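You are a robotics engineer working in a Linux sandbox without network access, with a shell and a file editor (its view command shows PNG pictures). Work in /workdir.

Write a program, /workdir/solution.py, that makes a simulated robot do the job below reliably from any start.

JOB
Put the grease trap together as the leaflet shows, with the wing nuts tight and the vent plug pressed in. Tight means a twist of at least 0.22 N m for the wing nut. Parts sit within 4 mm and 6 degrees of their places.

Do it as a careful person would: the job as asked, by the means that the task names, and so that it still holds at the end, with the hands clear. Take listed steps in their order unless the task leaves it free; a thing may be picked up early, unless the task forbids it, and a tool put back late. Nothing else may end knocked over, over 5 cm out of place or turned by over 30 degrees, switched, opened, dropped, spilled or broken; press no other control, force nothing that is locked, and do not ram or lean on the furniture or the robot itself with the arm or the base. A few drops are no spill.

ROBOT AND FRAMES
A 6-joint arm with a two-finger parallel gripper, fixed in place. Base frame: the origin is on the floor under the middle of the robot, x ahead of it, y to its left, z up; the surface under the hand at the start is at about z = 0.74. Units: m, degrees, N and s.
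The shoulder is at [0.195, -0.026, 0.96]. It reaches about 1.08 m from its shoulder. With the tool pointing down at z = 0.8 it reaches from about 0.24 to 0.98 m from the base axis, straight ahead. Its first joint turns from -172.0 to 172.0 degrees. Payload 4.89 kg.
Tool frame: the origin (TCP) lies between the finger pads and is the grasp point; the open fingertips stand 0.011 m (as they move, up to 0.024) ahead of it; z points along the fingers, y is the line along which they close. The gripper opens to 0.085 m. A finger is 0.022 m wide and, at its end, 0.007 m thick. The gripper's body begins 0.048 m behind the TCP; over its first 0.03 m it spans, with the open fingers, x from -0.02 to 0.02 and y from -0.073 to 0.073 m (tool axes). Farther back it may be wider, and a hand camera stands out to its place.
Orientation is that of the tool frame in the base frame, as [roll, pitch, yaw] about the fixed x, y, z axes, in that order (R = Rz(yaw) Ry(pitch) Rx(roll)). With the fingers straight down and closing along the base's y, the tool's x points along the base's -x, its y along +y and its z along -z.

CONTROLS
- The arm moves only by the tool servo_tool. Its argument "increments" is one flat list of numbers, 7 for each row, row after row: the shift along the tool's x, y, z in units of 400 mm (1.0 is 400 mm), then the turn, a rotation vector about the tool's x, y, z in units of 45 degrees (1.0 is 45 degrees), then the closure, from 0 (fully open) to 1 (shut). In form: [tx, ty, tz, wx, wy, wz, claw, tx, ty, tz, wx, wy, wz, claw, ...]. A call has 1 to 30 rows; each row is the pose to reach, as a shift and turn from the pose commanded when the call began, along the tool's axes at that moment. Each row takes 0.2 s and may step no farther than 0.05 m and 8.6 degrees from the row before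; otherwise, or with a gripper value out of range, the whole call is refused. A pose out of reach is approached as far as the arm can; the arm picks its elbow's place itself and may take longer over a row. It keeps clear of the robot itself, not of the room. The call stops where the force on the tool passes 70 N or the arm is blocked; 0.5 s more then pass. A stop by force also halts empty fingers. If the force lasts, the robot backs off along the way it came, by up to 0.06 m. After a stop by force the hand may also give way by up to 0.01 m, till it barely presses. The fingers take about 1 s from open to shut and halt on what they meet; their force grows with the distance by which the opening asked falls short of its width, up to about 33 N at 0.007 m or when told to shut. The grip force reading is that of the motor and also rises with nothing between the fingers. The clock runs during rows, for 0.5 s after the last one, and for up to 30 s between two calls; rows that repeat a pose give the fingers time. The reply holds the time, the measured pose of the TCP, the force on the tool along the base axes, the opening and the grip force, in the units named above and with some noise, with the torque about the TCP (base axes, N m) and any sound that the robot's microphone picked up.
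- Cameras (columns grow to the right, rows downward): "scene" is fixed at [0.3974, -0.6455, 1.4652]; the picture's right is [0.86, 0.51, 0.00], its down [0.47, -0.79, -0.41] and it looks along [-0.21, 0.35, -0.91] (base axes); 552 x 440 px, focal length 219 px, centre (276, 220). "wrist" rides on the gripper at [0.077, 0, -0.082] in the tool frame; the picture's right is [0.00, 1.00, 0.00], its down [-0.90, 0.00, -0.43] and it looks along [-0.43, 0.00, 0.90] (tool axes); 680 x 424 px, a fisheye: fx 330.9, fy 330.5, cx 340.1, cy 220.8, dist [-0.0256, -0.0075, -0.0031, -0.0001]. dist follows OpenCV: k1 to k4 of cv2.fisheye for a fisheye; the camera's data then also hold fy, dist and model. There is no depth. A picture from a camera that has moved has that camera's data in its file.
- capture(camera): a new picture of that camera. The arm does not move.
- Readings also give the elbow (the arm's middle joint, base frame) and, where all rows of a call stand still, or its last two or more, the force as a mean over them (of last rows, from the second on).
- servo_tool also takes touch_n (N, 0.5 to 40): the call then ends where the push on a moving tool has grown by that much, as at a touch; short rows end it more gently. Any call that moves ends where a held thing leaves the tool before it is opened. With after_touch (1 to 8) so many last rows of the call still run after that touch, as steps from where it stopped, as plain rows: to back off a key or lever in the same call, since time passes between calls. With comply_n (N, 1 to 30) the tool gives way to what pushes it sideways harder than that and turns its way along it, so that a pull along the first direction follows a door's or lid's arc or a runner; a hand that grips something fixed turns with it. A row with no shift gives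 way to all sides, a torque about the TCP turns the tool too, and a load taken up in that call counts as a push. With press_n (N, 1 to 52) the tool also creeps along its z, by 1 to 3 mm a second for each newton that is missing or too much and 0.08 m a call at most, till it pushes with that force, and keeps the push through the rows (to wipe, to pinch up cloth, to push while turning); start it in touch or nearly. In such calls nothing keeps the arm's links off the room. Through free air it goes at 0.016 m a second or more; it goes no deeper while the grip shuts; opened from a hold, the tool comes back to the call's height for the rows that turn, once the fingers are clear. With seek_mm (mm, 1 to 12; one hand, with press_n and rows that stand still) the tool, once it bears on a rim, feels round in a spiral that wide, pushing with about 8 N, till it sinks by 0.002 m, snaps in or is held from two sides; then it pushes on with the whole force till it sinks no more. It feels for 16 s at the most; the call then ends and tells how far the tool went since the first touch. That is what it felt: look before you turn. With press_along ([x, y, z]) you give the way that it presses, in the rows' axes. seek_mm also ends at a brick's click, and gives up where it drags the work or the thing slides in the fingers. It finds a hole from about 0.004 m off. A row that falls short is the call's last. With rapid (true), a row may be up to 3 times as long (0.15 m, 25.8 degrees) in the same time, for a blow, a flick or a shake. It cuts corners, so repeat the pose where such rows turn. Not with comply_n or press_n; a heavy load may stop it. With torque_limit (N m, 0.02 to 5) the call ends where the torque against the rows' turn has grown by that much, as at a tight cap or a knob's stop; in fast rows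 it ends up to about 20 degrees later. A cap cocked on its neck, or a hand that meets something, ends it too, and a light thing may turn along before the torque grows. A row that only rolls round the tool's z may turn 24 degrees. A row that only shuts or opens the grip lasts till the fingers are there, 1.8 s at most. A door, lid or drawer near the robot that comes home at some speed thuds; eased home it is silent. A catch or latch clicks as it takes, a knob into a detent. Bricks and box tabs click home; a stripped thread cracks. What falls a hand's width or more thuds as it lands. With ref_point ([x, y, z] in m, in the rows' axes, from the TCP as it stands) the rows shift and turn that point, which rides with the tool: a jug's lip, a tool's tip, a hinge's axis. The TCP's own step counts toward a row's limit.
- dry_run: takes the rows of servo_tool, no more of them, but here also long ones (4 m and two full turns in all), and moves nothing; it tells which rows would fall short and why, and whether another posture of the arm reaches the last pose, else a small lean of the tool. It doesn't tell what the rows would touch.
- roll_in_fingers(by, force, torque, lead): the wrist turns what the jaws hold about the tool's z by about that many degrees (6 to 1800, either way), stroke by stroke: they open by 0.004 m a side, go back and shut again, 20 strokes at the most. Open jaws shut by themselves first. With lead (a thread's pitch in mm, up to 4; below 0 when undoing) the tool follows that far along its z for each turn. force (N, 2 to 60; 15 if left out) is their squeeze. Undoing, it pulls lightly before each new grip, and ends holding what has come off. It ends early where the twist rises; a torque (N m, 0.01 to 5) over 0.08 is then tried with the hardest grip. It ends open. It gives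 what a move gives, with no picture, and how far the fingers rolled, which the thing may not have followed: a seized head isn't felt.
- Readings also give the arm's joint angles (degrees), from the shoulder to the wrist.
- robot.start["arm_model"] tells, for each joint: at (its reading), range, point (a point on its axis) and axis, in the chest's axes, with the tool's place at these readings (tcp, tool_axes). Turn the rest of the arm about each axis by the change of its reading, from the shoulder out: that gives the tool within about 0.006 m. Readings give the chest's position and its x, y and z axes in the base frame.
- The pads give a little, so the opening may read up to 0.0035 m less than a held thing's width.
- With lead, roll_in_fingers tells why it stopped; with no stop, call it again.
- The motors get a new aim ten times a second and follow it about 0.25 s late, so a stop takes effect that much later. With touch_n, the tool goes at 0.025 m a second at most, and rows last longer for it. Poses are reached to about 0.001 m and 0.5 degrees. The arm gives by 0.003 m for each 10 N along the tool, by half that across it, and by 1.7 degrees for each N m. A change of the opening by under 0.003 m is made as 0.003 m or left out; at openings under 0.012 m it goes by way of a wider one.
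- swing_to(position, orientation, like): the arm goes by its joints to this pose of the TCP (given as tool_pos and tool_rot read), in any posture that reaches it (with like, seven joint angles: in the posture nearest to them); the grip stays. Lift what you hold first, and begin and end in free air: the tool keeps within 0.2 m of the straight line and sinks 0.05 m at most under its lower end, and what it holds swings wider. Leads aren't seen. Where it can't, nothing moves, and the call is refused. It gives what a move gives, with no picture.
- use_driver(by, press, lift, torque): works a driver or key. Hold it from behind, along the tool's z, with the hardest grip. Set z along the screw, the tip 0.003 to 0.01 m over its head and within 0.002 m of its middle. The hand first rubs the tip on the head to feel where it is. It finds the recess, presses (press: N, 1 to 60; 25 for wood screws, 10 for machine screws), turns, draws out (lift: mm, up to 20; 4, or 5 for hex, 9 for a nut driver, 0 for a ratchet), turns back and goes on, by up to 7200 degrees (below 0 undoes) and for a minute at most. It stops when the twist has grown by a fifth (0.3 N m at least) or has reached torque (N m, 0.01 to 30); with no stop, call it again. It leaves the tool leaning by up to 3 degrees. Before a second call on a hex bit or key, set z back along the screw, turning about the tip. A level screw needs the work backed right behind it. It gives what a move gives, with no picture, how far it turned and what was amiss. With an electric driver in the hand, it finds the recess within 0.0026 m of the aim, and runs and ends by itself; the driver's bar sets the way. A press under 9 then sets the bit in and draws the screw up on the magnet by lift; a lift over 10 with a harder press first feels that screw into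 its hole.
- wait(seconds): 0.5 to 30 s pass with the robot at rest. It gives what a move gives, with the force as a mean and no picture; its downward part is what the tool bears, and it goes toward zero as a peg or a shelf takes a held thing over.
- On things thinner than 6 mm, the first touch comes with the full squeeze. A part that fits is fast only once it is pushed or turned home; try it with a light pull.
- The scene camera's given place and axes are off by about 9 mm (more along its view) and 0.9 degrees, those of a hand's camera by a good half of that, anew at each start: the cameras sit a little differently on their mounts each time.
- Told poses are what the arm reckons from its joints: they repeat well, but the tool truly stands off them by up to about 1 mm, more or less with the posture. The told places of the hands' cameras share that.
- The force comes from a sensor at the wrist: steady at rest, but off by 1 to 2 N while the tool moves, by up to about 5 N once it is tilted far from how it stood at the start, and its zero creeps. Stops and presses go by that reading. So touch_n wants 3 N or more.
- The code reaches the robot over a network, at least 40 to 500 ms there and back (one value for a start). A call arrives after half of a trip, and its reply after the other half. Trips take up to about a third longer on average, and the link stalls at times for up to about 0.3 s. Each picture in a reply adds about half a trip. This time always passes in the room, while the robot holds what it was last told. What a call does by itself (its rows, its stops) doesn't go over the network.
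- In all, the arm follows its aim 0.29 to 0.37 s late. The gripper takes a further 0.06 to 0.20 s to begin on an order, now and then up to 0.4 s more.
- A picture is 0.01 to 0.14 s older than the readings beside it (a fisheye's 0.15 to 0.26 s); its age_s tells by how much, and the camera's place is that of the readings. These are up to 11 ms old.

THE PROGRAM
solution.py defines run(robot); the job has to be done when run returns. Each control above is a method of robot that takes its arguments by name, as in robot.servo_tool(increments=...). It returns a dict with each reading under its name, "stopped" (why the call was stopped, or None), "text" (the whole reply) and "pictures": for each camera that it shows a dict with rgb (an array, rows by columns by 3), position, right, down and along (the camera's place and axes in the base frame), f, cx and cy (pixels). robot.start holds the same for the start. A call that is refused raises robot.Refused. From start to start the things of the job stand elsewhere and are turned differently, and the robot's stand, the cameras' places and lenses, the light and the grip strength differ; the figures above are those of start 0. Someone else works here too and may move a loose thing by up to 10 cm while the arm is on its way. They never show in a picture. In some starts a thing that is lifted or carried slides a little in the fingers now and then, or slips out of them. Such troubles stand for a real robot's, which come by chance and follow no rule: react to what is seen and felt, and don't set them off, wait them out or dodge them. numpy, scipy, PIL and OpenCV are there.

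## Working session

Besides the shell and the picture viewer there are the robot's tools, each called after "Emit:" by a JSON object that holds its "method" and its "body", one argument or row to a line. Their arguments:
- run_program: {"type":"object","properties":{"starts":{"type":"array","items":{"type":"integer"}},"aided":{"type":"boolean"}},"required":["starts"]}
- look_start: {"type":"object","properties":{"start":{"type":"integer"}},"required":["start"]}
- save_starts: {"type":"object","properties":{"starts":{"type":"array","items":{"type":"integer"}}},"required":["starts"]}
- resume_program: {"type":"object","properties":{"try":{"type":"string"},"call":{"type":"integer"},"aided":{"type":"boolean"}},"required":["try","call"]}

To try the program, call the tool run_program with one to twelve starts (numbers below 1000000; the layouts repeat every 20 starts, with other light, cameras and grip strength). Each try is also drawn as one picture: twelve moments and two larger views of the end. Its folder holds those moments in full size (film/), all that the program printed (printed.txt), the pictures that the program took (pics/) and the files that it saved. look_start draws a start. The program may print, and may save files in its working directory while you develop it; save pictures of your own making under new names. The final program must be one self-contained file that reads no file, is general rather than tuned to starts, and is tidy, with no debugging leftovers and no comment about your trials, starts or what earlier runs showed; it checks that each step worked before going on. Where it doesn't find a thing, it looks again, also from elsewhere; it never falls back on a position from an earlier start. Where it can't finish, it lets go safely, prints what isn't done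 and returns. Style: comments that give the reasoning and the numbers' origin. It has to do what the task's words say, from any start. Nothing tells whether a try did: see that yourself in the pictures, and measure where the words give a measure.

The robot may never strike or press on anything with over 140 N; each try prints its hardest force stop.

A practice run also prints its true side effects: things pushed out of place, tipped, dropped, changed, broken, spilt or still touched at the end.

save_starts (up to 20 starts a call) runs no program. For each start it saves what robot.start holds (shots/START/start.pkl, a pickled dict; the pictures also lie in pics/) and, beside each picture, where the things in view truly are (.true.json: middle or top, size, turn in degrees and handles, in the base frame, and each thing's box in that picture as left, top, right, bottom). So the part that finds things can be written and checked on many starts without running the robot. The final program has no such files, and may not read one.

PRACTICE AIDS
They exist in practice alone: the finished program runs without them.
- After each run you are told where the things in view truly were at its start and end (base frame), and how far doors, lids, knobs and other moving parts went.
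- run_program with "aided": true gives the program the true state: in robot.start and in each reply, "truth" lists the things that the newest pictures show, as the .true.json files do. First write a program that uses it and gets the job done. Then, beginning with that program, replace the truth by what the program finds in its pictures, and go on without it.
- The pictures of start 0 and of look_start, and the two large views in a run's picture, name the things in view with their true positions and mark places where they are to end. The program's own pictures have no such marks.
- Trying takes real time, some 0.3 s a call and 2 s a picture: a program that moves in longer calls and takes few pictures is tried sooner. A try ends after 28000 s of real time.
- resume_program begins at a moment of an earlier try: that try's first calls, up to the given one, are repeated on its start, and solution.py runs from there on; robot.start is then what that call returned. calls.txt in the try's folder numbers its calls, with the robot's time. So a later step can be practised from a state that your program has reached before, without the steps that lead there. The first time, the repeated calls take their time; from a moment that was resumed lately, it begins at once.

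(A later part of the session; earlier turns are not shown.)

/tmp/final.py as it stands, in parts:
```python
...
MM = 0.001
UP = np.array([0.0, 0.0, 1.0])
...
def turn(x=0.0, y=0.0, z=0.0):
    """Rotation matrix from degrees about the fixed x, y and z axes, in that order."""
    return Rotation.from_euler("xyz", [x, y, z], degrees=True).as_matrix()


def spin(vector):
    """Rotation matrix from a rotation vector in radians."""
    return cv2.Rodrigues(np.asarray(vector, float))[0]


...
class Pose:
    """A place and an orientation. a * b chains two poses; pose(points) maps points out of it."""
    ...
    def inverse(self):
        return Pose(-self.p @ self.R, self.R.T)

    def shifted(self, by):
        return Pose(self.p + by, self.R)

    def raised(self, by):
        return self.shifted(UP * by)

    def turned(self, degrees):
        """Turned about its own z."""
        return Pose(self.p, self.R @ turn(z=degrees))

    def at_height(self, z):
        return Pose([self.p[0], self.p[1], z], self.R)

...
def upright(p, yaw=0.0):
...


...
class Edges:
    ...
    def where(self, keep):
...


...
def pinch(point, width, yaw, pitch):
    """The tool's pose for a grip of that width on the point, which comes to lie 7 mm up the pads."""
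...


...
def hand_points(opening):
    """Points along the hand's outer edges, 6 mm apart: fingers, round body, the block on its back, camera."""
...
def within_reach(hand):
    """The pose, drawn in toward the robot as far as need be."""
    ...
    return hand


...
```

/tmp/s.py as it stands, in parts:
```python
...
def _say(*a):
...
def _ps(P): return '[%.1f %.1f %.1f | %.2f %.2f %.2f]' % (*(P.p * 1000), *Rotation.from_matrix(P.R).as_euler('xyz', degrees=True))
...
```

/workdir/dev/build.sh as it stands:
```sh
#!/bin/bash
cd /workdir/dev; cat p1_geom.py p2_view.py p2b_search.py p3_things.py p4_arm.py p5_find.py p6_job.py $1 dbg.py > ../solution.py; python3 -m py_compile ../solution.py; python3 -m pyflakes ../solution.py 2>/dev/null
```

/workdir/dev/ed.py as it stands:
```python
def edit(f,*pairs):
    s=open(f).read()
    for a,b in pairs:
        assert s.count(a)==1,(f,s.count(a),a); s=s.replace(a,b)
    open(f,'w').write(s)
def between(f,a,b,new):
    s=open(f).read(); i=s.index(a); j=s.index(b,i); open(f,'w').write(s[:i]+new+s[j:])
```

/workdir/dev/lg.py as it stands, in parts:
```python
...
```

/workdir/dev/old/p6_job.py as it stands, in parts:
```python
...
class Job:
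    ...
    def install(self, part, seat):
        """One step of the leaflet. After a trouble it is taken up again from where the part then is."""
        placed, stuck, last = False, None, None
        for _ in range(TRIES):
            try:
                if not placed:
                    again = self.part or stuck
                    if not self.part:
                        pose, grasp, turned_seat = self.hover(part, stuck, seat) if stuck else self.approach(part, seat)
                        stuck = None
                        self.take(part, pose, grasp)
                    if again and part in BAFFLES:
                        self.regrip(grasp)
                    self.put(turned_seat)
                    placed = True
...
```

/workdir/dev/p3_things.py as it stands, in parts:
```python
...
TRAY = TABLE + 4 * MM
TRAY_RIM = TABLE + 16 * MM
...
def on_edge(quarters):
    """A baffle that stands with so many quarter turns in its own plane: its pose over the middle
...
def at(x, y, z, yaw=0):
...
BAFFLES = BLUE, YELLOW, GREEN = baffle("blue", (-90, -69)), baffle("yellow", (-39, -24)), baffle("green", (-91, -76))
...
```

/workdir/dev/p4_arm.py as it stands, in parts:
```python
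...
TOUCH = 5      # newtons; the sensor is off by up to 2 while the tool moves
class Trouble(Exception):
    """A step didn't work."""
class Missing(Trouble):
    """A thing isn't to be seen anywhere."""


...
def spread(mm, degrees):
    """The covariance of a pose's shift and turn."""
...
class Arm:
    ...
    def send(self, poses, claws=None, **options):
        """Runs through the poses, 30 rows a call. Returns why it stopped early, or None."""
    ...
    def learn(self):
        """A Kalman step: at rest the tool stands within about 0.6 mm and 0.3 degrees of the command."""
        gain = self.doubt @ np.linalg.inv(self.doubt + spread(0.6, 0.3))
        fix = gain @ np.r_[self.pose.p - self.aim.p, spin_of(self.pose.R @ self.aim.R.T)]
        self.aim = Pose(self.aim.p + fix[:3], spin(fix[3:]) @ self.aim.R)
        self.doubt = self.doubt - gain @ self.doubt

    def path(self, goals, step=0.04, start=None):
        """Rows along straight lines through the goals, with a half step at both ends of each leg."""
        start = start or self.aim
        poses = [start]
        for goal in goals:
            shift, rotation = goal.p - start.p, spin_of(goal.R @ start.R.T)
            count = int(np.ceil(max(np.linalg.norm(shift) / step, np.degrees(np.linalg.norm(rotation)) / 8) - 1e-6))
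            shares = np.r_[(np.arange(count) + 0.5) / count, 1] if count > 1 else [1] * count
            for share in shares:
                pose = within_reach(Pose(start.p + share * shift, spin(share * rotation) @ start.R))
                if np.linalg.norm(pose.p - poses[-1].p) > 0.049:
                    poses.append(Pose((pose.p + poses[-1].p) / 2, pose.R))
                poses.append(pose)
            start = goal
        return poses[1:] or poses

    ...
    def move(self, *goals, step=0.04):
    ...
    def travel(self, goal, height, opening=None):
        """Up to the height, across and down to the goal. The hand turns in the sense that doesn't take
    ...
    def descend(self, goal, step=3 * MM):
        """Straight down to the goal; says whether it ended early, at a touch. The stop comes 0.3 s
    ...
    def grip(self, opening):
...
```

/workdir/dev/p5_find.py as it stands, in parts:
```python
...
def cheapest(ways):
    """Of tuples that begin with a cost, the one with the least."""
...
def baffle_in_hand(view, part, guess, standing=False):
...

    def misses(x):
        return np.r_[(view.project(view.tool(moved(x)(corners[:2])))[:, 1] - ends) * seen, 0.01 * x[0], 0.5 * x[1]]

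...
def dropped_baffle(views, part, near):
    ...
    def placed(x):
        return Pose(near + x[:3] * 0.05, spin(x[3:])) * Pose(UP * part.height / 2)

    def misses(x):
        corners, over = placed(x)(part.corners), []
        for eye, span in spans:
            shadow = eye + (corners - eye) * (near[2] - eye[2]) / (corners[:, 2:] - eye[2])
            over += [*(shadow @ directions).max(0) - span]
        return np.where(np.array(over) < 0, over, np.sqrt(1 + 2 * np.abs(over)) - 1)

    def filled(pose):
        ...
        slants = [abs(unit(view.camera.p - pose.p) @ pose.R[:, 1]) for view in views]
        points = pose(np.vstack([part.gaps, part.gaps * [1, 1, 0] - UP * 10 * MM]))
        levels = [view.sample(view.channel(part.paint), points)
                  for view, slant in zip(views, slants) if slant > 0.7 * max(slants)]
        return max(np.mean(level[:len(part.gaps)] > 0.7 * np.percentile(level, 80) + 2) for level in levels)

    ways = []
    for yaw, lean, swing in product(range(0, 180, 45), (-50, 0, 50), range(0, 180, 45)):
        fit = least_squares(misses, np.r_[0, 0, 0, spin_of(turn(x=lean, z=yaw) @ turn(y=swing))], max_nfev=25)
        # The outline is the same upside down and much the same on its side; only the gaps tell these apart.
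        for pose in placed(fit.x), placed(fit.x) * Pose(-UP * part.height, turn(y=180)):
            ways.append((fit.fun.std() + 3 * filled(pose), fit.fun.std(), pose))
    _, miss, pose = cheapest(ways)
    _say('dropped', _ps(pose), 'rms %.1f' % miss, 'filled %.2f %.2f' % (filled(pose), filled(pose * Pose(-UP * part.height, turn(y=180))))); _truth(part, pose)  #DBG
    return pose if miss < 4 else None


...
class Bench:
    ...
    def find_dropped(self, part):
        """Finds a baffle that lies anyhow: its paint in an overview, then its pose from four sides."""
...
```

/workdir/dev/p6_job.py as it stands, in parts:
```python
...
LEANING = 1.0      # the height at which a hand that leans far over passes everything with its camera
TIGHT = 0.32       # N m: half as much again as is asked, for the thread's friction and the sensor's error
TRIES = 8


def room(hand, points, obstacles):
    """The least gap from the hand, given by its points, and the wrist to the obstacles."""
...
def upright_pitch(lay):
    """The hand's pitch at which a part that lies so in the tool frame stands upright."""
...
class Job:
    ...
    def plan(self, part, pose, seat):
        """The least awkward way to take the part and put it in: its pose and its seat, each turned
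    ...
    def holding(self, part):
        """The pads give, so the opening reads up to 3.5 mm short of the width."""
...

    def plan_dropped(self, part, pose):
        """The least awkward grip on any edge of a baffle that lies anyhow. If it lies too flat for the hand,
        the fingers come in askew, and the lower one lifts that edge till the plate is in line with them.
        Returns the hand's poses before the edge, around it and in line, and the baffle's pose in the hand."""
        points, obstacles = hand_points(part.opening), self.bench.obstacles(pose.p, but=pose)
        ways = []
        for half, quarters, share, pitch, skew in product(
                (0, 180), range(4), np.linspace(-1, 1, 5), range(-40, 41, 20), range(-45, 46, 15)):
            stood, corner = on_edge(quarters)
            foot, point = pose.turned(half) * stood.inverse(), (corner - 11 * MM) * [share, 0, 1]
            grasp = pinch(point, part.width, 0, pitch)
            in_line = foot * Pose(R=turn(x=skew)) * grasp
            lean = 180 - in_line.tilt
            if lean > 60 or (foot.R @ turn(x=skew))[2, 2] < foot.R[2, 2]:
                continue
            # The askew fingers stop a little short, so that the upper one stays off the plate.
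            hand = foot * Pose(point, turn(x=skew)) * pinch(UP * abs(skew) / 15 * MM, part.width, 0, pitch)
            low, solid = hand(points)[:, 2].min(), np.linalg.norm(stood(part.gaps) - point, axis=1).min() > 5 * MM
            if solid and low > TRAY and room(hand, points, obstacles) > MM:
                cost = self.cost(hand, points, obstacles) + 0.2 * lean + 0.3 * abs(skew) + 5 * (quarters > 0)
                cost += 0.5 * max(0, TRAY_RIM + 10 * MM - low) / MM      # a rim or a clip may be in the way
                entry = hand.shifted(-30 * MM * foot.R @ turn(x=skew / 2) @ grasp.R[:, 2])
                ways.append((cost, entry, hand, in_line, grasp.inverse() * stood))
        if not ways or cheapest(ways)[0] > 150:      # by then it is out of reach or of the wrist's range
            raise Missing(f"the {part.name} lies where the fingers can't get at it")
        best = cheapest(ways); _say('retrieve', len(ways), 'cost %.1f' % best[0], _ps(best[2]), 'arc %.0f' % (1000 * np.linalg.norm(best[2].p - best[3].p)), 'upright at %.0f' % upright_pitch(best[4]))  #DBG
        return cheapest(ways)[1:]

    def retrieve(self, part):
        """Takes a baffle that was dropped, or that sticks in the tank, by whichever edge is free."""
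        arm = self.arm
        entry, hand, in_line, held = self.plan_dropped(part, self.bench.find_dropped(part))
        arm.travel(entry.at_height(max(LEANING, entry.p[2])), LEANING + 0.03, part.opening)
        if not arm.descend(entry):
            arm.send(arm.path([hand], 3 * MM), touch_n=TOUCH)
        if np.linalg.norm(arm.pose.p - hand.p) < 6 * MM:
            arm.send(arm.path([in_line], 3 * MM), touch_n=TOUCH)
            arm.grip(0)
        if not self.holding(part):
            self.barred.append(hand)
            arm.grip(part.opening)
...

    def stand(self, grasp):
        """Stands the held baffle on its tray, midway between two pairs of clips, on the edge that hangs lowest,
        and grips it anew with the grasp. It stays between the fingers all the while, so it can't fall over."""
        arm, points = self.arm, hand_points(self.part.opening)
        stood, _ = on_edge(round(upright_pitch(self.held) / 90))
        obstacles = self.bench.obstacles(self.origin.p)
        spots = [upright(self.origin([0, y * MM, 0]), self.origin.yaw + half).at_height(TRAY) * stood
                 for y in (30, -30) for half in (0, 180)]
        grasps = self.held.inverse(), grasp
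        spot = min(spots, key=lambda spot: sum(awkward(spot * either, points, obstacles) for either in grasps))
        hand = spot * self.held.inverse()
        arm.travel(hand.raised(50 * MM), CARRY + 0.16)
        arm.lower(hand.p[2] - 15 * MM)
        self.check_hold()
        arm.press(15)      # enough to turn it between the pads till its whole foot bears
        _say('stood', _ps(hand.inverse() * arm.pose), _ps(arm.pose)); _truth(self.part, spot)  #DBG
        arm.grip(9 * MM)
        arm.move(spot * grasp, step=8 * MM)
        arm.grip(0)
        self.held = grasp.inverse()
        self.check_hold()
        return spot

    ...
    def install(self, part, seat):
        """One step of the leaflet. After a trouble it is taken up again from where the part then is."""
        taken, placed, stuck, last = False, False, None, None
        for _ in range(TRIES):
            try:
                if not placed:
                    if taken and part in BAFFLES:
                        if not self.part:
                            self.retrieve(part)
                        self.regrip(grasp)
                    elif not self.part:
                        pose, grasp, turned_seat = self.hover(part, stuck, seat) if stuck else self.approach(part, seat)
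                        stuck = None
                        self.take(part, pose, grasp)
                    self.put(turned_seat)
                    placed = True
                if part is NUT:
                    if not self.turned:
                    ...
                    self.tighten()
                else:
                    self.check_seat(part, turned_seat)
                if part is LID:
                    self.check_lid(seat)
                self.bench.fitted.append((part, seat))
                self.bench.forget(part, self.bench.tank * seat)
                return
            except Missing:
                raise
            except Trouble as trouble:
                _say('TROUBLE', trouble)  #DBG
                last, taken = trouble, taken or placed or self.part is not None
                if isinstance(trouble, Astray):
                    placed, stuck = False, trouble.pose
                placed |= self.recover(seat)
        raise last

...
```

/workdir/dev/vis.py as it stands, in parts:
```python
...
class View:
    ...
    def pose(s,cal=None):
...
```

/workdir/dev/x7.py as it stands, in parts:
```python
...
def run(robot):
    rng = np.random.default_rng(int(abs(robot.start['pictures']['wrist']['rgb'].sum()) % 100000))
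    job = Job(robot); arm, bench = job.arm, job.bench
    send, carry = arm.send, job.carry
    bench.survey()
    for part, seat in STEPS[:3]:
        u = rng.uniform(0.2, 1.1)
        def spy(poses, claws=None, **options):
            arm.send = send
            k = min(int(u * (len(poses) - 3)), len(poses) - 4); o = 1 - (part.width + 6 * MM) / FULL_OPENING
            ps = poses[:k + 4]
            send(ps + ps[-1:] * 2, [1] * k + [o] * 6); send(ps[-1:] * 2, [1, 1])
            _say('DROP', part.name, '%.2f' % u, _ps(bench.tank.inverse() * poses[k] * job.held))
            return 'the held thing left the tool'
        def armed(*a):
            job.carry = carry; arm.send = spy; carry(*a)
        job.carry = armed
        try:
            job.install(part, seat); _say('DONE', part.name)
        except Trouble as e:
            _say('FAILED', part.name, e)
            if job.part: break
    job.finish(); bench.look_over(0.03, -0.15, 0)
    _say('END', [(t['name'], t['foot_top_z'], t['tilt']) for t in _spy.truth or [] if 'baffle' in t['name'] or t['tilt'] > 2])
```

```bash
cd /workdir/dev; cat > e.py <<'EOF'
from ed import edit
edit('p4_arm.py',
("""        poses = [start]
""","""        poses = [within_reach(start)]
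"""),
("""        gain = self.doubt @ np.linalg.inv(self.doubt + spread(0.6, 0.3))
""","""        if np.linalg.norm(self.pose.p - self.aim.p) > 4 * MM:      # a row that fell short has reset the command
            self.doubt = self.doubt + spread(10, 1)
        gain = self.doubt @ np.linalg.inv(self.doubt + spread(0.6, 0.3))
"""))
edit('p5_find.py',
("""    def misses(x):
        corners, over = placed(x)(part.corners), []""","""    def misses(x):      # the last unknown: by how many mm the blur shrinks a patch all round
        corners, over = placed(x)(part.corners), []"""),
("""spin(x[3:])) * Pose(UP * part.height / 2)""","""spin(x[3:6])) * Pose(UP * part.height / 2)"""),
("""            over += [*(shadow @ directions).max(0) - span]
        return np.where(np.array(over) < 0, over, np.sqrt(1 + 2 * np.abs(over)) - 1)
""","""            over += [*(shadow @ directions).max(0) - span - x[6]]
        return np.r_[np.where(np.array(over) < 0, over, np.sqrt(1 + 2 * np.abs(over)) - 1), 2 * x[6]]
"""),
("""@ turn(y=swing))], max_nfev=25)""","""@ turn(y=swing)), 0], max_nfev=25)"""),
("""'rms %.1f' % miss,""","""'rms %.1f' % miss, """))
s=open('p6_job.py').read()
a=s.index('    def plan_dropped(self'); b=s.index('    def stand(self, grasp):')
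s=s[:a]+'''    def plan_dropped(self, part, pose):
        """The least awkward grip on any edge of a baffle that lies anyhow. If it lies too flat for the hand,
        the fingers take it askew, and it swings into line with them as it is lifted. Returns the hand's
        pose, the way in to it, and the baffle's pose in the hand."""
        points, obstacles = hand_points(ASKEW), self.bench.obstacles(pose.p, but=pose)
        ways = []
        for half, quarters, share, pitch, skew in product(
                (0, 180), range(4), np.linspace(-1, 1, 5), range(-40, 41, 20), range(-45, 46, 15)):
            stood, corner = on_edge(quarters)
            foot, point = pose.turned(half) * stood.inverse(), (corner - 11 * MM) * [share, 0, 1]
            # Askew fingers stop a little short, so that the upper one stays off the plate.
            hand = foot * Pose(point, turn(x=skew)) * pinch(UP * abs(skew) / 15 * MM, part.width, 0, pitch)
            lean, solid = 180 - hand.tilt, np.linalg.norm(stood(part.gaps) - point, axis=1).min() > 5 * MM
            if lean > 60 or not solid or (low := hand(points)[:, 2].min()) < TRAY - 2 * MM:
                continue
            if room(hand, points, obstacles) > MM:
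                cost = self.cost(hand, points, obstacles) + 0.2 * lean + 0.5 * abs(skew) + 5 * (quarters > 0)
                cost += 0.5 * max(0, TRAY_RIM + 10 * MM - low) / MM      # a rim or a clip may be in the way
                grasp = pinch(point, part.width, 0, pitch)
                ways.append((cost, hand, foot.R @ turn(x=skew / 2) @ grasp.R[:, 2], grasp.inverse() * stood))
        if not ways or cheapest(ways)[0] > 200:      # by then it is out of reach or of the wrist's range
            raise Missing(f"the {part.name} lies where the fingers can't get at it")
        best = cheapest(ways); _say('retrieve', len(ways), 'cost %.1f' % best[0], _ps(best[1]), 'skew %.0f' % (2 * np.degrees(np.arccos(min(1, best[2] @ best[1].R[:, 2])))), 'upright at %.0f' % upright_pitch(best[3]))  #DBG
        return cheapest(ways)[1:]

    def retrieve(self, part):
        """Takes a baffle that was dropped, or that sticks in the tank, by whichever edge is free."""
        arm = self.arm
        hand, way_in, held = self.plan_dropped(part, self.bench.find_dropped(part))
        entry = hand.shifted(-30 * MM * way_in)
        arm.travel(entry.at_height(max(LEANING, entry.p[2])), LEANING + 0.03, ASKEW)
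        if not arm.descend(entry):
            arm.send(arm.path([hand], 3 * MM), touch_n=TOUCH)
        if np.linalg.norm(arm.pose.p - hand.p) < 7 * MM:
            arm.grip(0)
            arm.send(arm.path([arm.aim.raised(0.09)], 5 * MM))
        else:
            arm.move(entry.at_height(max(entry.p[2], arm.aim.p[2])), step=5 * MM)
        if not self.holding(part):
            self.barred.append(hand)
            raise Trouble(f"the fingers didn't get hold of the {part.name}")
        self.part, self.held, self.bench.places[part] = part, held, []

'''+s[b:]
open('p6_job.py','w').write(s)
edit('p6_job.py',("""TRIES = 8
""","""ASKEW = 26 * MM    # the opening that takes a baffle's edge at 45 degrees, with 4 mm to spare at each finger
TRIES = 8
"""))
EOF
python3 e.py; ./build.sh;  OMP_NUM_THREADS=1 python3 t43.py | cut -c1-110; python3 t45.py | grep -v "skew 0"
```

```text
0 yellow err [-1.  0.  1.] z [-1.  2.] tilt 87 vs 88 ['rms 0.5 filled 0.00 1.00'] 1.3s
1 green err [-1.  1. -0.] z [-1.  1.] tilt 102 vs 100 ['rms 2.0 filled 0.00 1.00'] 1.2s
2 blue err [-1.  0.  1.] z [-1.  1.] tilt 90 vs 90 ['rms 1.7 filled 0.59 0.98'] 1.2s
4 yellow err [-1. -0. -1.] z [-0. -1.] tilt 97 vs 97 ['rms 0.5 filled 0.00 1.00'] 1.5s
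5 blue err [-1. -1.  0.] z [0. 1.] tilt 13 vs 12 ['rms 0.7 filled 0.55 1.00'] 1.3s
7 yellow err [-1.  0.  2.] z [1. 1.] tilt 4 vs 4 ['rms 0.7 filled 0.01 1.00'] 1.3s
8 green err [-1. -1. -2.] z [-5.  1.] tilt 174 vs 176 ['rms 3.6 filled 0.01 0.81'] 1.2s
9 blue err [-0.  1. -0.] z [-1.  1.] tilt 90 vs 90 ['rms 0.7 filled 0.68 0.97'] 1.4s
11 yellow err [ 0. -1.  0.] z [0. 1.] tilt 40 vs 40 ['rms 0.9 filled 0.03 1.00'] 1.3s
12 green err [ 0. -3.  0.] z [ 1. -1.] tilt 72 vs 71 ['rms 1.7 filled 0.01 0.81'] 1.4s
13 blue err [ 0. -2. -0.] z [-0.  1.] tilt 80 vs 81 ['rms 0.6 filled 0.62 1.00'] 1.4s
15 yellow err [-1. -1.  1.] z [-0.  1.] tilt 91 vs 90 ['rms 1.1 filled 0.00 1.00'] 1.3s
16 green err [ 0. -1. -2.] z [-3. -1.] tilt 90 vs 90 ['rms 0.9 filled 0.00 1.00'] 1.4s
17 blue err [ 1. -1. -1.] z [-1. -0.] tilt 89 vs 88 ['rms 1.0 filled 0.68 0.97'] 1.3s
19 yellow err [ 1. -1.  0.] z [-0. -0.] tilt 46 vs 46 ['rms 0.9 filled 0.00 1.00'] 1.3s
20 green err [ 1. -1. -1.] z [-1. -1.] tilt 72 vs 72 ['rms 0.5 filled 0.00 1.00'] 1.3s
23 yellow err [-1. -1. -0.] z [0. 1.] tilt 9 vs 9 ['rms 0.6 filled 0.00 1.00'] 1.2s
24 green err [-0. -2. -1.] z [-2. -1.] tilt 17 vs 16 ['rms 1.8 filled 0.00 1.00'] 1.2s
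28 green err [-6. -1.  3.] z [2. 3.] tilt 89 vs 90 ['rms 2.4 filled 0.00 0.62'] 1.4s
29 blue err [-1.  1. -3.] z [-7. -1.] tilt 93 vs 90 ['rms 1.6 filled 0.71 1.00'] 1.4s
0 yellow [0.74, 0.765]    retrieve 20 cost 49.1 [212.5 -758.6 775.2 | 132.91 -25.49 -124.34] skew 42 upright at -20
1 green [0.742, 0.762]    retrieve 5 cost 59.9 [205.5 -732.0 776.5 | -146.53 -0.47 -36.85] skew 45 upright at 180
2 blue [0.74, 0.743]    the blue baffle lies where the fingers can't get at it
4 yellow [0.752, 0.848]    retrieve 221 cost 19.4 [781.8 -269.1 843.7 | -154.89 11.25 91.80] skew 14 upright at 110
9 blue [0.744, 0.778]    the blue baffle lies where the fingers can't get at it
13 blue [0.74, 0.763]    retrieve 8 cost 43.6 [635.8 370.4 776.3 | 144.53 2.74 -147.33] skew 45 upright at -0
15 yellow [0.74, 0.743]    the yellow baffle lies where the fingers can't get at it
16 green [0.764, 0.767]    retrieve 7 cost 94.5 [746.7 -517.2 777.5 | -132.92 14.73 118.37] skew 42 upright at -160
17 blue [0.74, 0.777]    retrieve 93 cost 41.1 [760.7 -434.4 787.0 | 151.56 16.37 -171.65] skew 42 upright at -70
20 green [0.744, 0.778]    retrieve 2 cost 55.7 [519.4 -188.3 786.9 | 137.97 -11.95 39.06] skew 34 upright at 50
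29 blue [0.854, 0.857]    retrieve 8 cost 68.5 [525.9 69.8 869.3 | 138.40 0.18 -115.39] skew 45 upright at 180
0.49748730659484863
```

```bash
cd /workdir/dev; cat > e.py <<'EOF'
from ed import edit
edit('p6_job.py',
("""        hand, way_in, held = self.plan_dropped(part, self.bench.find_dropped(part))
""","""        pose = self.bench.find_dropped(part)
        hand, way_in, held = self.plan_dropped(part, pose)
"""),
("""            arm.grip(0)
            arm.send(arm.path([arm.aim.raised(0.09)], 5 * MM))
        else:
            arm.move(entry.at_height(max(entry.p[2], arm.aim.p[2])), step=5 * MM)
        if not self.holding(part):
            self.barred.append(hand)
            raise Trouble(f"the fingers didn't get hold of the {part.name}")
        self.part, self.held, self.bench.places[part] = part, held, []
""","""            arm.grip(0)
            caught = arm.send(arm.path([arm.aim.raised(0.09)], 5 * MM), touch_n=20)
            if self.holding(part) and not caught:
                self.part, self.held, self.bench.places[part] = part, held, []
                self.origin = self.origin or upright([*pose.p[:2], part.level], pose.yaw)
                return
            arm.grip(ASKEW)
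        self.barred.append(hand)
        arm.move(entry.at_height(max(entry.p[2], arm.aim.p[2])), step=5 * MM)
        raise Trouble(f"the fingers didn't get hold of the {part.name}")
"""),
("""        taken, placed, stuck, last = False, False, None, None
        for _ in range(TRIES):
""","""        placed, stuck, last = False, None, None
        if part in BAFFLES:      # each has its own clips
            self.origin = None
        for attempt in range(TRIES):
"""),
("""                    if taken and part in BAFFLES:
                        if not self.part:
                            self.retrieve(part)
""","""                    if attempt and part in BAFFLES:
                        if not self.part:
                            self.retrieve(part)
                        _, grasp, turned_seat = self.plan(part, self.origin, seat)
"""),
("""            except Missing:
                raise
            except Trouble as trouble:
                _say('TROUBLE', trouble)  #DBG
                last, taken = trouble, taken or placed or self.part is not None
""","""            except Trouble as trouble:
                _say('TROUBLE', trouble)  #DBG
                last = trouble
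                if isinstance(trouble, Missing) and (attempt or part not in BAFFLES):
                    break
"""))
edit('p6_job.py',('''    """A thing isn't to be seen anywhere."""''','''    """A thing isn't to be seen anywhere, or can't be got at."""''')) if 0 else None
edit('p4_arm.py',('''    """A thing isn't to be seen anywhere."""''','''    """A thing isn't to be seen anywhere, or can't be got at."""'''))
EOF
python3 e.py; sed -i 's/for part, seat in STEPS\[:3\]:/for part, seat in STEPS[:2]:/' x7.py; ./build.sh x7.py
```

```text
(no output)
```

Emit:
{"method": "run_program", "body": {
  "starts": [221,223,227,232,235],
  "aided": true
}}

```text
start 221: the program ran to its end; ended at 323 s after 113 calls; force stops 0; side effects: none; picture: runs/025_start221/film.png
truly, at the start (base frame, m): grease trap tank middle [0.389, -0.623, 0.806], turned 133.0 degrees; blue baffle middle [0.23, -0.854, 0.791], turned -38.0 degrees; yellow baffle middle [0.135, -0.781, 0.791], turned -38.0 degrees; green baffle middle [0.182, -0.818, 0.791], turned -38.0 degrees; strainer basket middle [0.083, -0.709, 0.789], turned -128.0 degrees; skimming cup middle [0.019, -0.792, 0.776], turned -128.0 degrees; inlet pipe middle [0.144, -0.94, 0.771], turned -128.0 degrees; outlet pipe middle [0.077, -0.888, 0.786], turned -128.0 degrees; trap lid middle [0.683, -0.343, 0.771], turned 164.0 degrees; wing nut middle [0.36, -0.448, 0.751], turned -37.0 degrees; wing nut middle [0.461, -0.419, 0.754], turned -136.0 degrees; wing nut middle [0.503, -0.462, 0.754], turned -136.0 degrees; wing nut middle [0.544, -0.506, 0.754], turned -136.0 degrees; vent plug middle [0.586, -0.549, 0.758], turned -137.0 degrees; grease trap parts tray middle [0.111, -0.82, 0.752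], turned -128.0 degrees
truly, at the end (base frame, m): grease trap tank middle [0.389, -0.623, 0.806], turned 133.0 degrees; blue baffle middle [0.23, -0.855, 0.791], turned -38.0 degrees; yellow baffle middle [0.391, -0.625, 0.797], turned -47.0 degrees; green baffle middle [0.338, -0.567, 0.797], turned -47.0 degrees; strainer basket middle [0.083, -0.709, 0.789], turned -128.0 degrees; skimming cup middle [0.019, -0.792, 0.776], turned -128.0 degrees; inlet pipe middle [0.144, -0.94, 0.771], turned -128.0 degrees; outlet pipe middle [0.077, -0.888, 0.786], turned -128.0 degrees; trap lid middle [0.683, -0.343, 0.771], turned 164.0 degrees; wing nut middle [0.461, -0.419, 0.754], turned -136.0 degrees; wing nut middle [0.503, -0.462, 0.754], turned -136.0 degrees; wing nut middle [0.544, -0.506, 0.754], turned -136.0 degrees; vent plug middle [0.586, -0.549, 0.758], turned -137.0 degrees; grease trap parts tray middle [0.111, -0.82, 0.752], turned -128.0 degrees; grease trap leaflet middle [0.607, -0.808, 0.873], turned -136.0 degrees

start 223: the program ran to its end; ended at 1030 s after 421 calls; force stops 0; side effects: none; picture: runs/025_start223/film.png
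truly, at the start (base frame, m): grease trap tank middle [0.696, 0.004, 0.806], turned -87.0 degrees; blue baffle middle [0.84, -0.265, 0.791], turned 0.0 degrees; yellow baffle middle [0.72, -0.265, 0.791], turned 0.0 degrees; green baffle middle [0.78, -0.265, 0.791], turned 0.0 degrees; strainer basket middle [0.635, -0.24, 0.789], turned -90.0 degrees; skimming cup middle [0.635, -0.345, 0.776], turned -90.0 degrees; inlet pipe middle [0.825, -0.385, 0.771], turned -90.0 degrees; outlet pipe middle [0.74, -0.385, 0.786], turned -90.0 degrees; trap lid middle [0.593, 0.388, 0.77], turned 171.0 degrees; wing nut middle [0.581, 0.252, 0.754], turned -90.0 degrees; wing nut middle [0.641, 0.252, 0.754], turned -90.0 degrees; wing nut middle [0.701, 0.253, 0.754], turned -90.0 degrees; wing nut middle [0.761, 0.253, 0.754], turned -90.0 degrees
truly, at the end (base frame, m): grease trap tank middle [0.696, 0.004, 0.806], turned -87.0 degrees; blue baffle middle [0.84, -0.265, 0.791], turned 0.0 degrees; yellow baffle middle [0.713, -0.072, 0.84], turned 3.0 degrees; green baffle middle [0.782, -0.268, 0.792], turned 0.0 degrees; strainer basket middle [0.635, -0.24, 0.789], turned -90.0 degrees; skimming cup middle [0.635, -0.345, 0.776], turned -90.0 degrees; inlet pipe middle [0.825, -0.385, 0.771], turned -90.0 degrees; outlet pipe middle [0.74, -0.385, 0.786], turned -90.0 degrees; trap lid middle [0.593, 0.388, 0.77], turned 171.0 degrees; wing nut middle [0.581, 0.252, 0.754], turned -90.0 degrees; wing nut middle [0.641, 0.252, 0.754], turned -90.0 degrees; wing nut middle [0.701, 0.253, 0.754], turned -90.0 degrees; wing nut middle [0.761, 0.253, 0.754], turned -90.0 degrees; vent plug middle [0.821, 0.253, 0.758], turned -90.0 degrees; grease trap parts tray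 middle [0.725, -0.31, 0.752], turned -90.0 degrees; grease trap leaflet middle [1.017, -0.046, 0.873], turned -93.0 degrees

start 227: the program ran to its end; ended at 305 s after 110 calls; force stops 0; side effects: none; picture: runs/025_start227/film.png
truly, at the start (base frame, m): grease trap tank middle [0.656, -0.209, 0.806], turned -26.0 degrees; blue baffle middle [0.795, -0.472, 0.791], turned 11.0 degrees; yellow baffle middle [0.678, -0.495, 0.791], turned 11.0 degrees; green baffle middle [0.737, -0.484, 0.791], turned 11.0 degrees; strainer basket middle [0.59, -0.487, 0.789], turned -79.0 degrees; skimming cup middle [0.61, -0.59, 0.776], turned -79.0 degrees; inlet pipe middle [0.804, -0.592, 0.771], turned -79.0 degrees; outlet pipe middle [0.721, -0.609, 0.786], turned -79.0 degrees; trap lid middle [0.785, 0.187, 0.771], turned 19.0 degrees; wing nut middle [0.465, 0.012, 0.751], turned 29.0 degrees; wing nut middle [0.665, 0.03, 0.754], turned -90.0 degrees; wing nut middle [0.725, 0.03, 0.754], turned -90.0 degrees; wing nut middle [0.785, 0.03, 0.754], turned -90.0 degrees; vent plug middle [0.845, 0.03, 0.758], turned -90.0 degrees; grease trap parts tray middle [0.691, -0.538, 0.752], turned -79.0 degrees
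truly, at the end (base frame, m): grease trap tank middle [0.656, -0.209, 0.806], turned -26.0 degrees; blue baffle middle [0.8, -0.471, 0.791], turned 11.0 degrees; yellow baffle middle [0.654, -0.207, 0.797], turned -26.0 degrees; green baffle middle [0.706, -0.372, 0.751], turned 101.0 degrees; strainer basket middle [0.594, -0.486, 0.789], turned -79.0 degrees; skimming cup middle [0.614, -0.589, 0.776], turned -79.0 degrees; inlet pipe middle [0.809, -0.592, 0.771], turned -79.0 degrees; outlet pipe middle [0.725, -0.608, 0.786], turned -79.0 degrees; trap lid middle [0.785, 0.187, 0.771], turned 19.0 degrees; wing nut middle [0.465, 0.012, 0.751], turned 29.0 degrees; wing nut middle [0.665, 0.03, 0.754], turned -90.0 degrees; wing nut middle [0.725, 0.03, 0.754], turned -90.0 degrees; wing nut middle [0.785, 0.03, 0.754], turned -90.0 degrees; vent plug middle [0.845, 0.03, 0.758], turned -90.0 degrees; grease trap parts tray middle [0.696, -0.537, 0.752], turned -79.0 degrees

start 232: the program ran to its end; ended at 263 s after 99 calls; force stops 0; side effects: none; picture: runs/025_start232/film.png
truly, at the start (base frame, m): grease trap tank middle [0.692, -0.055, 0.806], turned -170.0 degrees; blue baffle middle [0.81, -0.315, 0.791], turned 1.0 degrees; yellow baffle middle [0.69, -0.318, 0.791], turned 1.0 degrees; green baffle middle [0.75, -0.316, 0.791], turned 1.0 degrees; strainer basket middle [0.605, -0.295, 0.789], turned -89.0 degrees; skimming cup middle [0.607, -0.4, 0.776], turned -89.0 degrees; inlet pipe middle [0.798, -0.435, 0.771], turned -89.0 degrees; outlet pipe middle [0.713, -0.437, 0.786], turned -89.0 degrees; trap lid middle [0.782, 0.367, 0.771], turned 163.0 degrees; wing nut middle [0.611, 0.089, 0.751],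 turned 87.0 degrees; wing nut middle [0.68, 0.188, 0.754], turned -91.0 degrees; wing nut middle [0.74, 0.187, 0.754], turned -91.0 degrees; wing nut middle [0.8, 0.186, 0.754], turned -91.0 degrees; vent plug middle [0.86, 0.184, 0.758], turned -91.0 degrees; grease trap parts tray middle [0.696, -0.362, 0.752], turned -89.0 degrees
truly, at the end (base frame, m): grease trap tank middle [0.692, -0.055, 0.806], turned -170.0 degrees; blue baffle middle [0.81, -0.315, 0.791], turned 1.0 degrees; yellow baffle middle [0.695, -0.055, 0.797], turned 10.0 degrees; green baffle middle [0.639, -0.196, 0.75], turned 91.0 degrees; strainer basket middle [0.605, -0.295, 0.789], turned -89.0 degrees; skimming cup middle [0.607, -0.4, 0.776], turned -89.0 degrees; inlet pipe middle [0.798, -0.435, 0.771], turned -89.0 degrees; outlet pipe middle [0.713, -0.437, 0.786], turned -89.0 degrees; trap lid middle [0.782, 0.367, 0.771], turned 163.0 degrees; wing nut middle [0.611, 0.089, 0.751], turned 87.0 degrees; wing nut middle [0.68, 0.188, 0.754], turned -91.0 degrees; wing nut middle [0.74, 0.187, 0.754], turned -91.0 degrees; wing nut middle [0.8, 0.186, 0.754], turned -91.0 degrees; vent plug middle [0.86, 0.184, 0.758], turned -91.0 degrees; grease trap parts tray middle [0.696, -0.362, 0.752], turned -89.0 degrees

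start 235: the program ran to its end; ended at 270 s after 92 calls; force stops 0; side effects: none; picture: runs/025_start235/film.png
truly, at the start (base frame, m): grease trap tank middle [0.543, 0.062, 0.806], turned 5.0 degrees; blue baffle middle [0.689, -0.251, 0.791], turned 2.0 degrees; yellow baffle middle [0.569, -0.255, 0.791], turned 2.0 degrees; green baffle middle [0.629, -0.253, 0.791], turned 2.0 degrees; strainer basket middle [0.484, -0.232, 0.789], turned -88.0 degrees; skimming cup middle [0.487, -0.337, 0.776], turned -88.0 degrees; inlet pipe middle [0.678, -0.371, 0.771], turned -88.0 degrees; outlet pipe middle [0.593, -0.374, 0.786], turned -88.0 degrees; trap lid middle [0.674, 0.472, 0.771], turned -170.0 degrees; wing nut middle [0.503, 0.179, 0.751], turned -14.0 degrees; wing nut middle [0.554, 0.29, 0.754], turned -85.0 degrees; wing nut middle [0.614, 0.295, 0.754], turned -85.0 degrees; wing nut middle [0.674, 0.3, 0.754], turned -85.0 degrees; vent plug middle [0.734, 0.305, 0.758], turned -85.0 degrees
truly, at the end (base frame, m): grease trap tank middle [0.543, 0.062, 0.806], turned 5.0 degrees; blue baffle middle [0.696, -0.251, 0.791], turned 2.0 degrees; yellow baffle middle [0.539, 0.062, 0.797], turned 5.0 degrees; green baffle middle [0.617, 0.07, 0.797], turned -175.0 degrees; strainer basket middle [0.488, -0.232, 0.789], turned -88.0 degrees; skimming cup middle [0.491, -0.337, 0.776], turned -88.0 degrees; inlet pipe middle [0.682, -0.371, 0.771], turned -88.0 degrees; outlet pipe middle [0.597, -0.374, 0.786], turned -88.0 degrees; trap lid middle [0.674, 0.472, 0.771], turned -170.0 degrees; wing nut middle [0.554, 0.29, 0.754], turned -85.0 degrees; wing nut middle [0.614, 0.295, 0.754], turned -85.0 degrees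; wing nut middle [0.674, 0.3, 0.754], turned -85.0 degrees; vent plug middle [0.734, 0.305, 0.758], turned -85.0 degrees; grease trap leaflet middle [0.894, -0.049, 0.873], turned -97.0 degrees; grease trap parts tray middle [0.58, -0.299, 0.752], turned -88.0 degrees
```

```bash
cd /workdir/dev; for r in ../runs/025*; do echo == $r; grep -n "^# \(DROP\|dropped\|retrieve\|TROUBLE\|DONE\|FAILED\|stood\|END\)" $r/calls.log | grep -v "held thing" | cut -c1-150; done
```

```text
== ../runs/025_start221
47:# DROP yellow baffle 0.39 [55.6 274.9 147.0 | -0.22 0.05 98.46]
61:# dropped [148.0 -776.1 839.2 | 4.58 0.82 51.96] rms 0.7 filled 0.00 1.00
63:# retrieve 181 cost 3.1 [122.3 -809.8 846.0 | -175.42 0.82 51.96] skew 0 upright at -0
74:# stood [-0.6 0.3 -1.0 | -0.20 -0.10 -0.06] [132.7 -834.3 846.3 | 179.80 0.10 52.40]
99:# DONE yellow baffle
118:# DROP green baffle 0.25 [0.4 284.1 129.3 | 2.06 0.08 99.11]
132:# dropped [184.4 -821.7 836.6 | 2.47 -0.01 52.14] rms 1.2 filled 0.00 1.00
134:# retrieve 247 cost 2.2 [158.5 -855.4 842.9 | -177.53 -0.01 52.14] skew 0 upright at -0
145:# stood [-0.9 0.0 2.5 | -0.10 0.20 -0.20] [132.2 -834.4 842.8 | 179.90 -0.20 52.60]
170:# DONE green baffle
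174:# END [('blue baffle', [0.744, 0.839], 0), ('yellow baffle', [0.75, 0.845], 0), ('green baffle', [0.75, 0.845], 0)]
== ../runs/025_start223
47:# DROP yellow baffle 0.62 [121.3 4.9 147.0 | -0.12 0.08 47.56]
61:# dropped [719.1 -12.4 853.8 | -86.20 -3.28 -11.59] rms 2.8 filled 0.30 1.00
63:# retrieve 27 cost 28.5 [677.9 1.2 861.4 | -123.80 3.28 168.41] skew 30 upright at -0
72:# TROUBLE the fingers didn't get hold of the yellow baffle
84:# dropped [717.8 -13.4 853.0 | 85.61 4.98 169.03] rms 3.0 filled 0.34 1.00
86:# retrieve 20 cost 31.9 [690.3 -6.5 864.4 | -136.40 19.89 -177.27] skew 42 upright at 20
95:# TROUBLE the fingers didn't get hold of the yellow baffle
107:# dropped [718.5 -13.8 853.6 | 86.52 4.40 168.61] rms 2.8 filled 0.31 1.00
109:# retrieve 18 cost 28.6 [697.9 -4.5 862.0 | -123.48 4.40 168.61] skew 30 upright at -0
118:# TROUBLE the fingers didn't get hold of the yellow baffle
130:# dropped [714.6 -22.7 853.9 | 92.72 3.15 176.00] rms 2.4 filled 0.35 1.00
132:# retrieve 16 cost 33.2 [708.2 -19.0 867.0 | -129.66 16.35 -168.71] skew 42 upright at 20
141:# TROUBLE the fingers didn't get hold of the yellow baffle
153:# dropped [714.2 -24.2 847.0 | 94.57 10.93 177.41] rms 2.4 filled 0.23 1.00
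155:# retrieve 12 cost 33.2 [676.0 -18.7 853.1 | -131.59 -2.27 162.31] skew 42 upright at -20
164:# TROUBLE the fingers didn't get hold of the yellow baffle
176:# dropped [713.3 -26.0 840.0 | -97.42 -15.98 0.99] rms 2.5 filled 0.06 1.00
178:# retrieve 7 cost 39.0 [674.4 -22.3 842.6 | 130.26 -3.34 -14.77] skew 42 upright at 20
184:# TROUBLE the fingers didn't get hold of the yellow baffle
196:# dropped [711.7 -25.3 848.6 | 97.66 7.05 179.80] rms 2.8 filled 0.40 1.00
198:# retrieve 13 cost 41.2 [694.9 -20.8 859.8 | 127.60 5.20 -16.04] skew 42 upright at 20
207:# TROUBLE the fingers didn't get hold of the yellow baffle
209:# FAILED yellow baffle the fingers didn't get hold of the yellow baffle
228:# DROP green baffle 0.68 [149.1 26.9 147.0 | 1.21 -0.65 55.40]
242:# dropped [778.2 -245.4 758.8 | 96.69 -15.97 67.88] rms 0.8 filled 0.00 1.00
244:# retrieve 2 cost 57.9 [794.6 -194.4 784.1 | 132.62 20.49 -34.95] skew 28 upright at -70
257:# stood [-0.5 1.1 -2.4 | -0.23 -0.40 -0.08] [810.2 -222.6 858.7 | 179.80 20.40 90.50]
266:# stood [0.9 -0.5 -0.7 | -0.04 0.20 0.16] [809.5 -211.5 842.0 | -179.90 -42.20 -89.80]
306:# TROUBLE the green baffle didn't go into its place
312:# stood [-0.4 0.8 0.5 | -0.22 -0.37 -0.09] [810.1 -254.6 835.6 | 179.80 10.50 90.50]
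348:# TROUBLE the green baffle didn't go into its place
354:# stood [0.2 1.2 0.5 | -0.13 -0.27 -0.18] [810.6 -262.7 834.2 | 179.90 10.10 90.60]
395:# TROUBLE the green baffle didn't go into its place
401:# stood [-2.1 0.4 -9.5 | -0.23 -0.05 -0.18] [809.8 -262.6 844.2 | 179.80 10.00 90.60]
442:# TROUBLE the green baffle didn't go into its place
448:# stood [-2.1 0.4 -6.1 | -0.11 0.06 -0.09] [809.8 -262.5 841.0 | 179.90 9.70 90.50]
485:# TROUBLE the green baffle didn't go into its place
491:# stood [0.8 0.9 0.0 | -0.21 -0.19 -0.09] [810.2 -260.6 834.1 | 179.80 9.60 90.50]
530:# TROUBLE the green baffle didn't go into its place
536:# stood [-0.0 0.4 0.4 | 0.02 -0.27 0.11] [809.8 -263.5 833.8 | 180.00 9.90 90.30]
577:# TROUBLE the green baffle didn't go into its place
579:# FAILED green baffle the green baffle didn't go into its place
587:# END [('blue baffle', [0.744, 0.839], 0), ('yellow baffle', [0.819, 0.86], 90), ('green baffle', [0.744, 0.839], 2), ('trap lid', [0.744, 0.795],
== ../runs/025_start227
47:# DROP yellow baffle 0.42 [117.0 -202.7 147.0 | -0.19 -0.20 -60.07]
61:# dropped [730.5 -445.7 832.7 | -26.91 4.83 -77.77] rms 0.6 filled 0.00 1.00
63:# retrieve 146 cost 7.6 [724.4 -404.2 841.9 | -153.09 -4.83 102.23] skew 0 upright at -0
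75:# stood [1.2 0.7 -13.4 | -0.00 -0.30 -0.17] [640.4 -457.6 858.7 | 180.00 0.30 101.30]
105:# DONE yellow baffle
124:# DROP green baffle 0.54 [153.6 -134.2 147.0 | 0.74 -0.01 -66.26]
138:# dropped [658.8 -376.4 747.1 | 100.85 -2.31 -86.00] rms 1.9 filled 0.02 1.00
140:# retrieve 1 cost 66.8 [736.6 -426.0 777.4 | -132.72 -25.07 -10.38] skew 42 upright at 70
147:# TROUBLE the fingers didn't get hold of the green baffle
159:# dropped [658.8 -376.2 747.3 | 100.84 -1.26 -85.74] rms 2.0 filled 0.03 1.00
161:# TROUBLE the green baffle lies where the fingers can't get at it
162:# FAILED green baffle the green baffle lies where the fingers can't get at it
166:# END [('blue baffle', [0.744, 0.839], 0), ('yellow baffle', [0.75, 0.845], 0), ('green baffle', [0.74, 0.763], 91)]
== ../runs/025_start232
47:# DROP yellow baffle 0.90 [-3.0 0.0 147.0 | 0.00 0.00 90.00]
54:# TROUBLE the yellow baffle isn't seated
66:# dropped [687.3 -26.6 903.9 | -1.03 44.56 98.44] rms 0.7 filled 0.00 1.00
68:# retrieve 372 cost 2.2 [692.7 -62.9 943.1 | 179.27 4.57 99.10] skew 0 upright at -40
80:# stood [0.5 -1.4 -0.3 | -0.23 0.30 0.28] [720.5 -264.8 841.8 | 180.00 -40.30 -89.10]
106:# DONE yellow baffle
137:# DROP green baffle 0.60 [26.0 150.0 147.0 | 0.03 -0.11 85.00]
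151:# dropped [591.3 -201.1 750.5 | 89.82 -6.93 -87.29] rms 1.7 filled 0.00 1.00
153:# TROUBLE the green baffle lies where the fingers can't get at it
154:# FAILED green baffle the green baffle lies where the fingers can't get at it
158:# END [('blue baffle', [0.744, 0.839], 0), ('yellow baffle', [0.75, 0.845], 0), ('green baffle', [0.74, 0.76], 90)]
== ../runs/025_start235
47:# DROP yellow baffle 1.06 [-3.0 -0.0 147.0 | 0.00 0.00 -90.00]
56:# DONE yellow baffle
75:# DROP green baffle 0.39 [62.6 -268.6 147.0 | 4.39 -0.02 -92.40]
89:# dropped [543.5 -222.0 761.6 | -89.53 -19.33 88.90] rms 0.7 filled 0.00 1.00
91:# retrieve 76 cost 32.2 [555.5 -169.5 790.3 | -139.33 -0.45 179.06] skew 30 upright at -90
103:# stood [-0.5 0.8 -3.1 | -0.40 -0.00 0.00] [600.2 -216.7 860.4 | 179.60 0.00 91.90]
112:# stood [-0.3 -0.1 -0.4 | 0.10 0.40 0.23] [598.8 -198.2 841.0 | -179.70 -42.40 -88.40]
139:# DONE green baffle
143:# END [('blue baffle', [0.744, 0.839], 3), ('yellow baffle', [0.75, 0.845], 0), ('green baffle', [0.75, 0.845], 0)]
```

```bash
cd /workdir/dev; sed -n "49,72p" ../runs/025_start223/calls.log | cut -c1-170 | grep -v "r30 {"; n=$(sed -n "53,60p" ../runs/025_start223/calls.log | grep capture | cut -d' ' -f1); python3 lg.py 025_start223 2 1 $n
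```

```text
26 t81.3 r2  p[0.7014, -0.0502, 1.0036] [-179.8, 0.1, 163.4] F[-0.32, -0.4, 0.06] M-0.03 w0.0201 g0.0 j0.1 
27 t82.4 r1  p[0.7014, -0.0501, 1.0036] [-179.8, 0.1, 163.4] F[-0.31, -0.45, 0.08] M-0.02 w0.0201 g0.0 j0.1 
28 t85.6 r8  p[0.7034, -0.0497, 1.0885] [179.9, -4.9, -179.7] F[-0.07, 0.42, -0.08] M-0.02 w0.0848 g0.0 j-16.1 
29 capture wrist real139 
30 t91.5 r24  p[0.7469, -0.031, 1.014] [-179.7, -3.1, 50.4] F[-0.21, 0.01, 0.32] M-0.03 w0.0848 g0.1 j114.8 
31 capture wrist real145 
32 t95.5 r15  p[0.6933, -0.031, 1.0144] [180.0, -3.0, 130.4] F[0.07, 0.06, 0.2] M-0.03 w0.0848 g0.1 j33.9 
33 capture wrist real150 
34 t99.5 r15  p[0.684, -0.0844, 1.0145] [179.9, -3.1, -149.8] F[-0.08, 0.59, 0.18] M-0.04 w0.0848 g0.1 j-49.3 
35 capture wrist real155 
36 t103.8 r16  p[0.7346, -0.1025, 1.0139] [179.9, -3.1, -69.9] F[-0.54, 0.17, 0.37] M-0.03 w0.0848 g0.1 j-129.3 
37 capture wrist real159 
# dropped [719.1 -12.4 853.8 | -86.20 -3.28 -11.59] rms 2.8 filled 0.30 1.00
#    truth-est [ 3. 12.  2.] yaw 15 tilt 84 est tilt 86
# retrieve 27 cost 28.5 [677.9 1.2 861.4 | -123.80 3.28 168.41] skew 30 upright at -0
38 t112.6 r25  p[0.683, 0.0293, 1.0002] [-123.8, 3.3, 168.3] F[-0.21, 2.37, 2.9] M0.09 w0.0269 g0.1 j33.6 
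40 t123.1 r14 {'touch_n': 5} p[0.683, 0.029, 0.8711] [-123.8, 3.3, 168.3] F[-0.4, 2.2, 3.2] M0.04 w0.0269 g0.0 j33.5 
41 t126.1 r11 {'touch_n': 5} p[0.6778, 0.0018, 0.8614] [-123.8, 3.3, 168.3] F[-0.6, 2.8, 2.9] M0.08 w0.0269 g0.0 j30.1 
42 t127.7 r2  p[0.6778, 0.0018, 0.8614] [-123.8, 3.3, 168.3] F[-0.55, 2.48, 2.75] M0.07 w0.0 g25.3 j30.1 
43 t132.3 r19 {'touch_n': 20} p[0.6774, 0.0012, 0.9514] [-123.8, 3.3, 168.3] F[-0.9, 2.1, 2.9] M0.07 w0.0 g24.6 j30.0 
44 t133.9 r2  p[0.6774, 0.0013, 0.9515] [-123.8, 3.3, 168.3] F[-0.61, 2.13, 2.7] M0.02 w0.026 g0.0 j30.0 
45 t136.6 r9  p[0.6826, 0.0289, 0.9516] [-123.8, 3.3, 168.3] F[-0.67, 1.97, 2.92] M0.08 w0.026 g0.1 j33.5 
# TROUBLE the fingers didn't get hold of the yellow baffle
```

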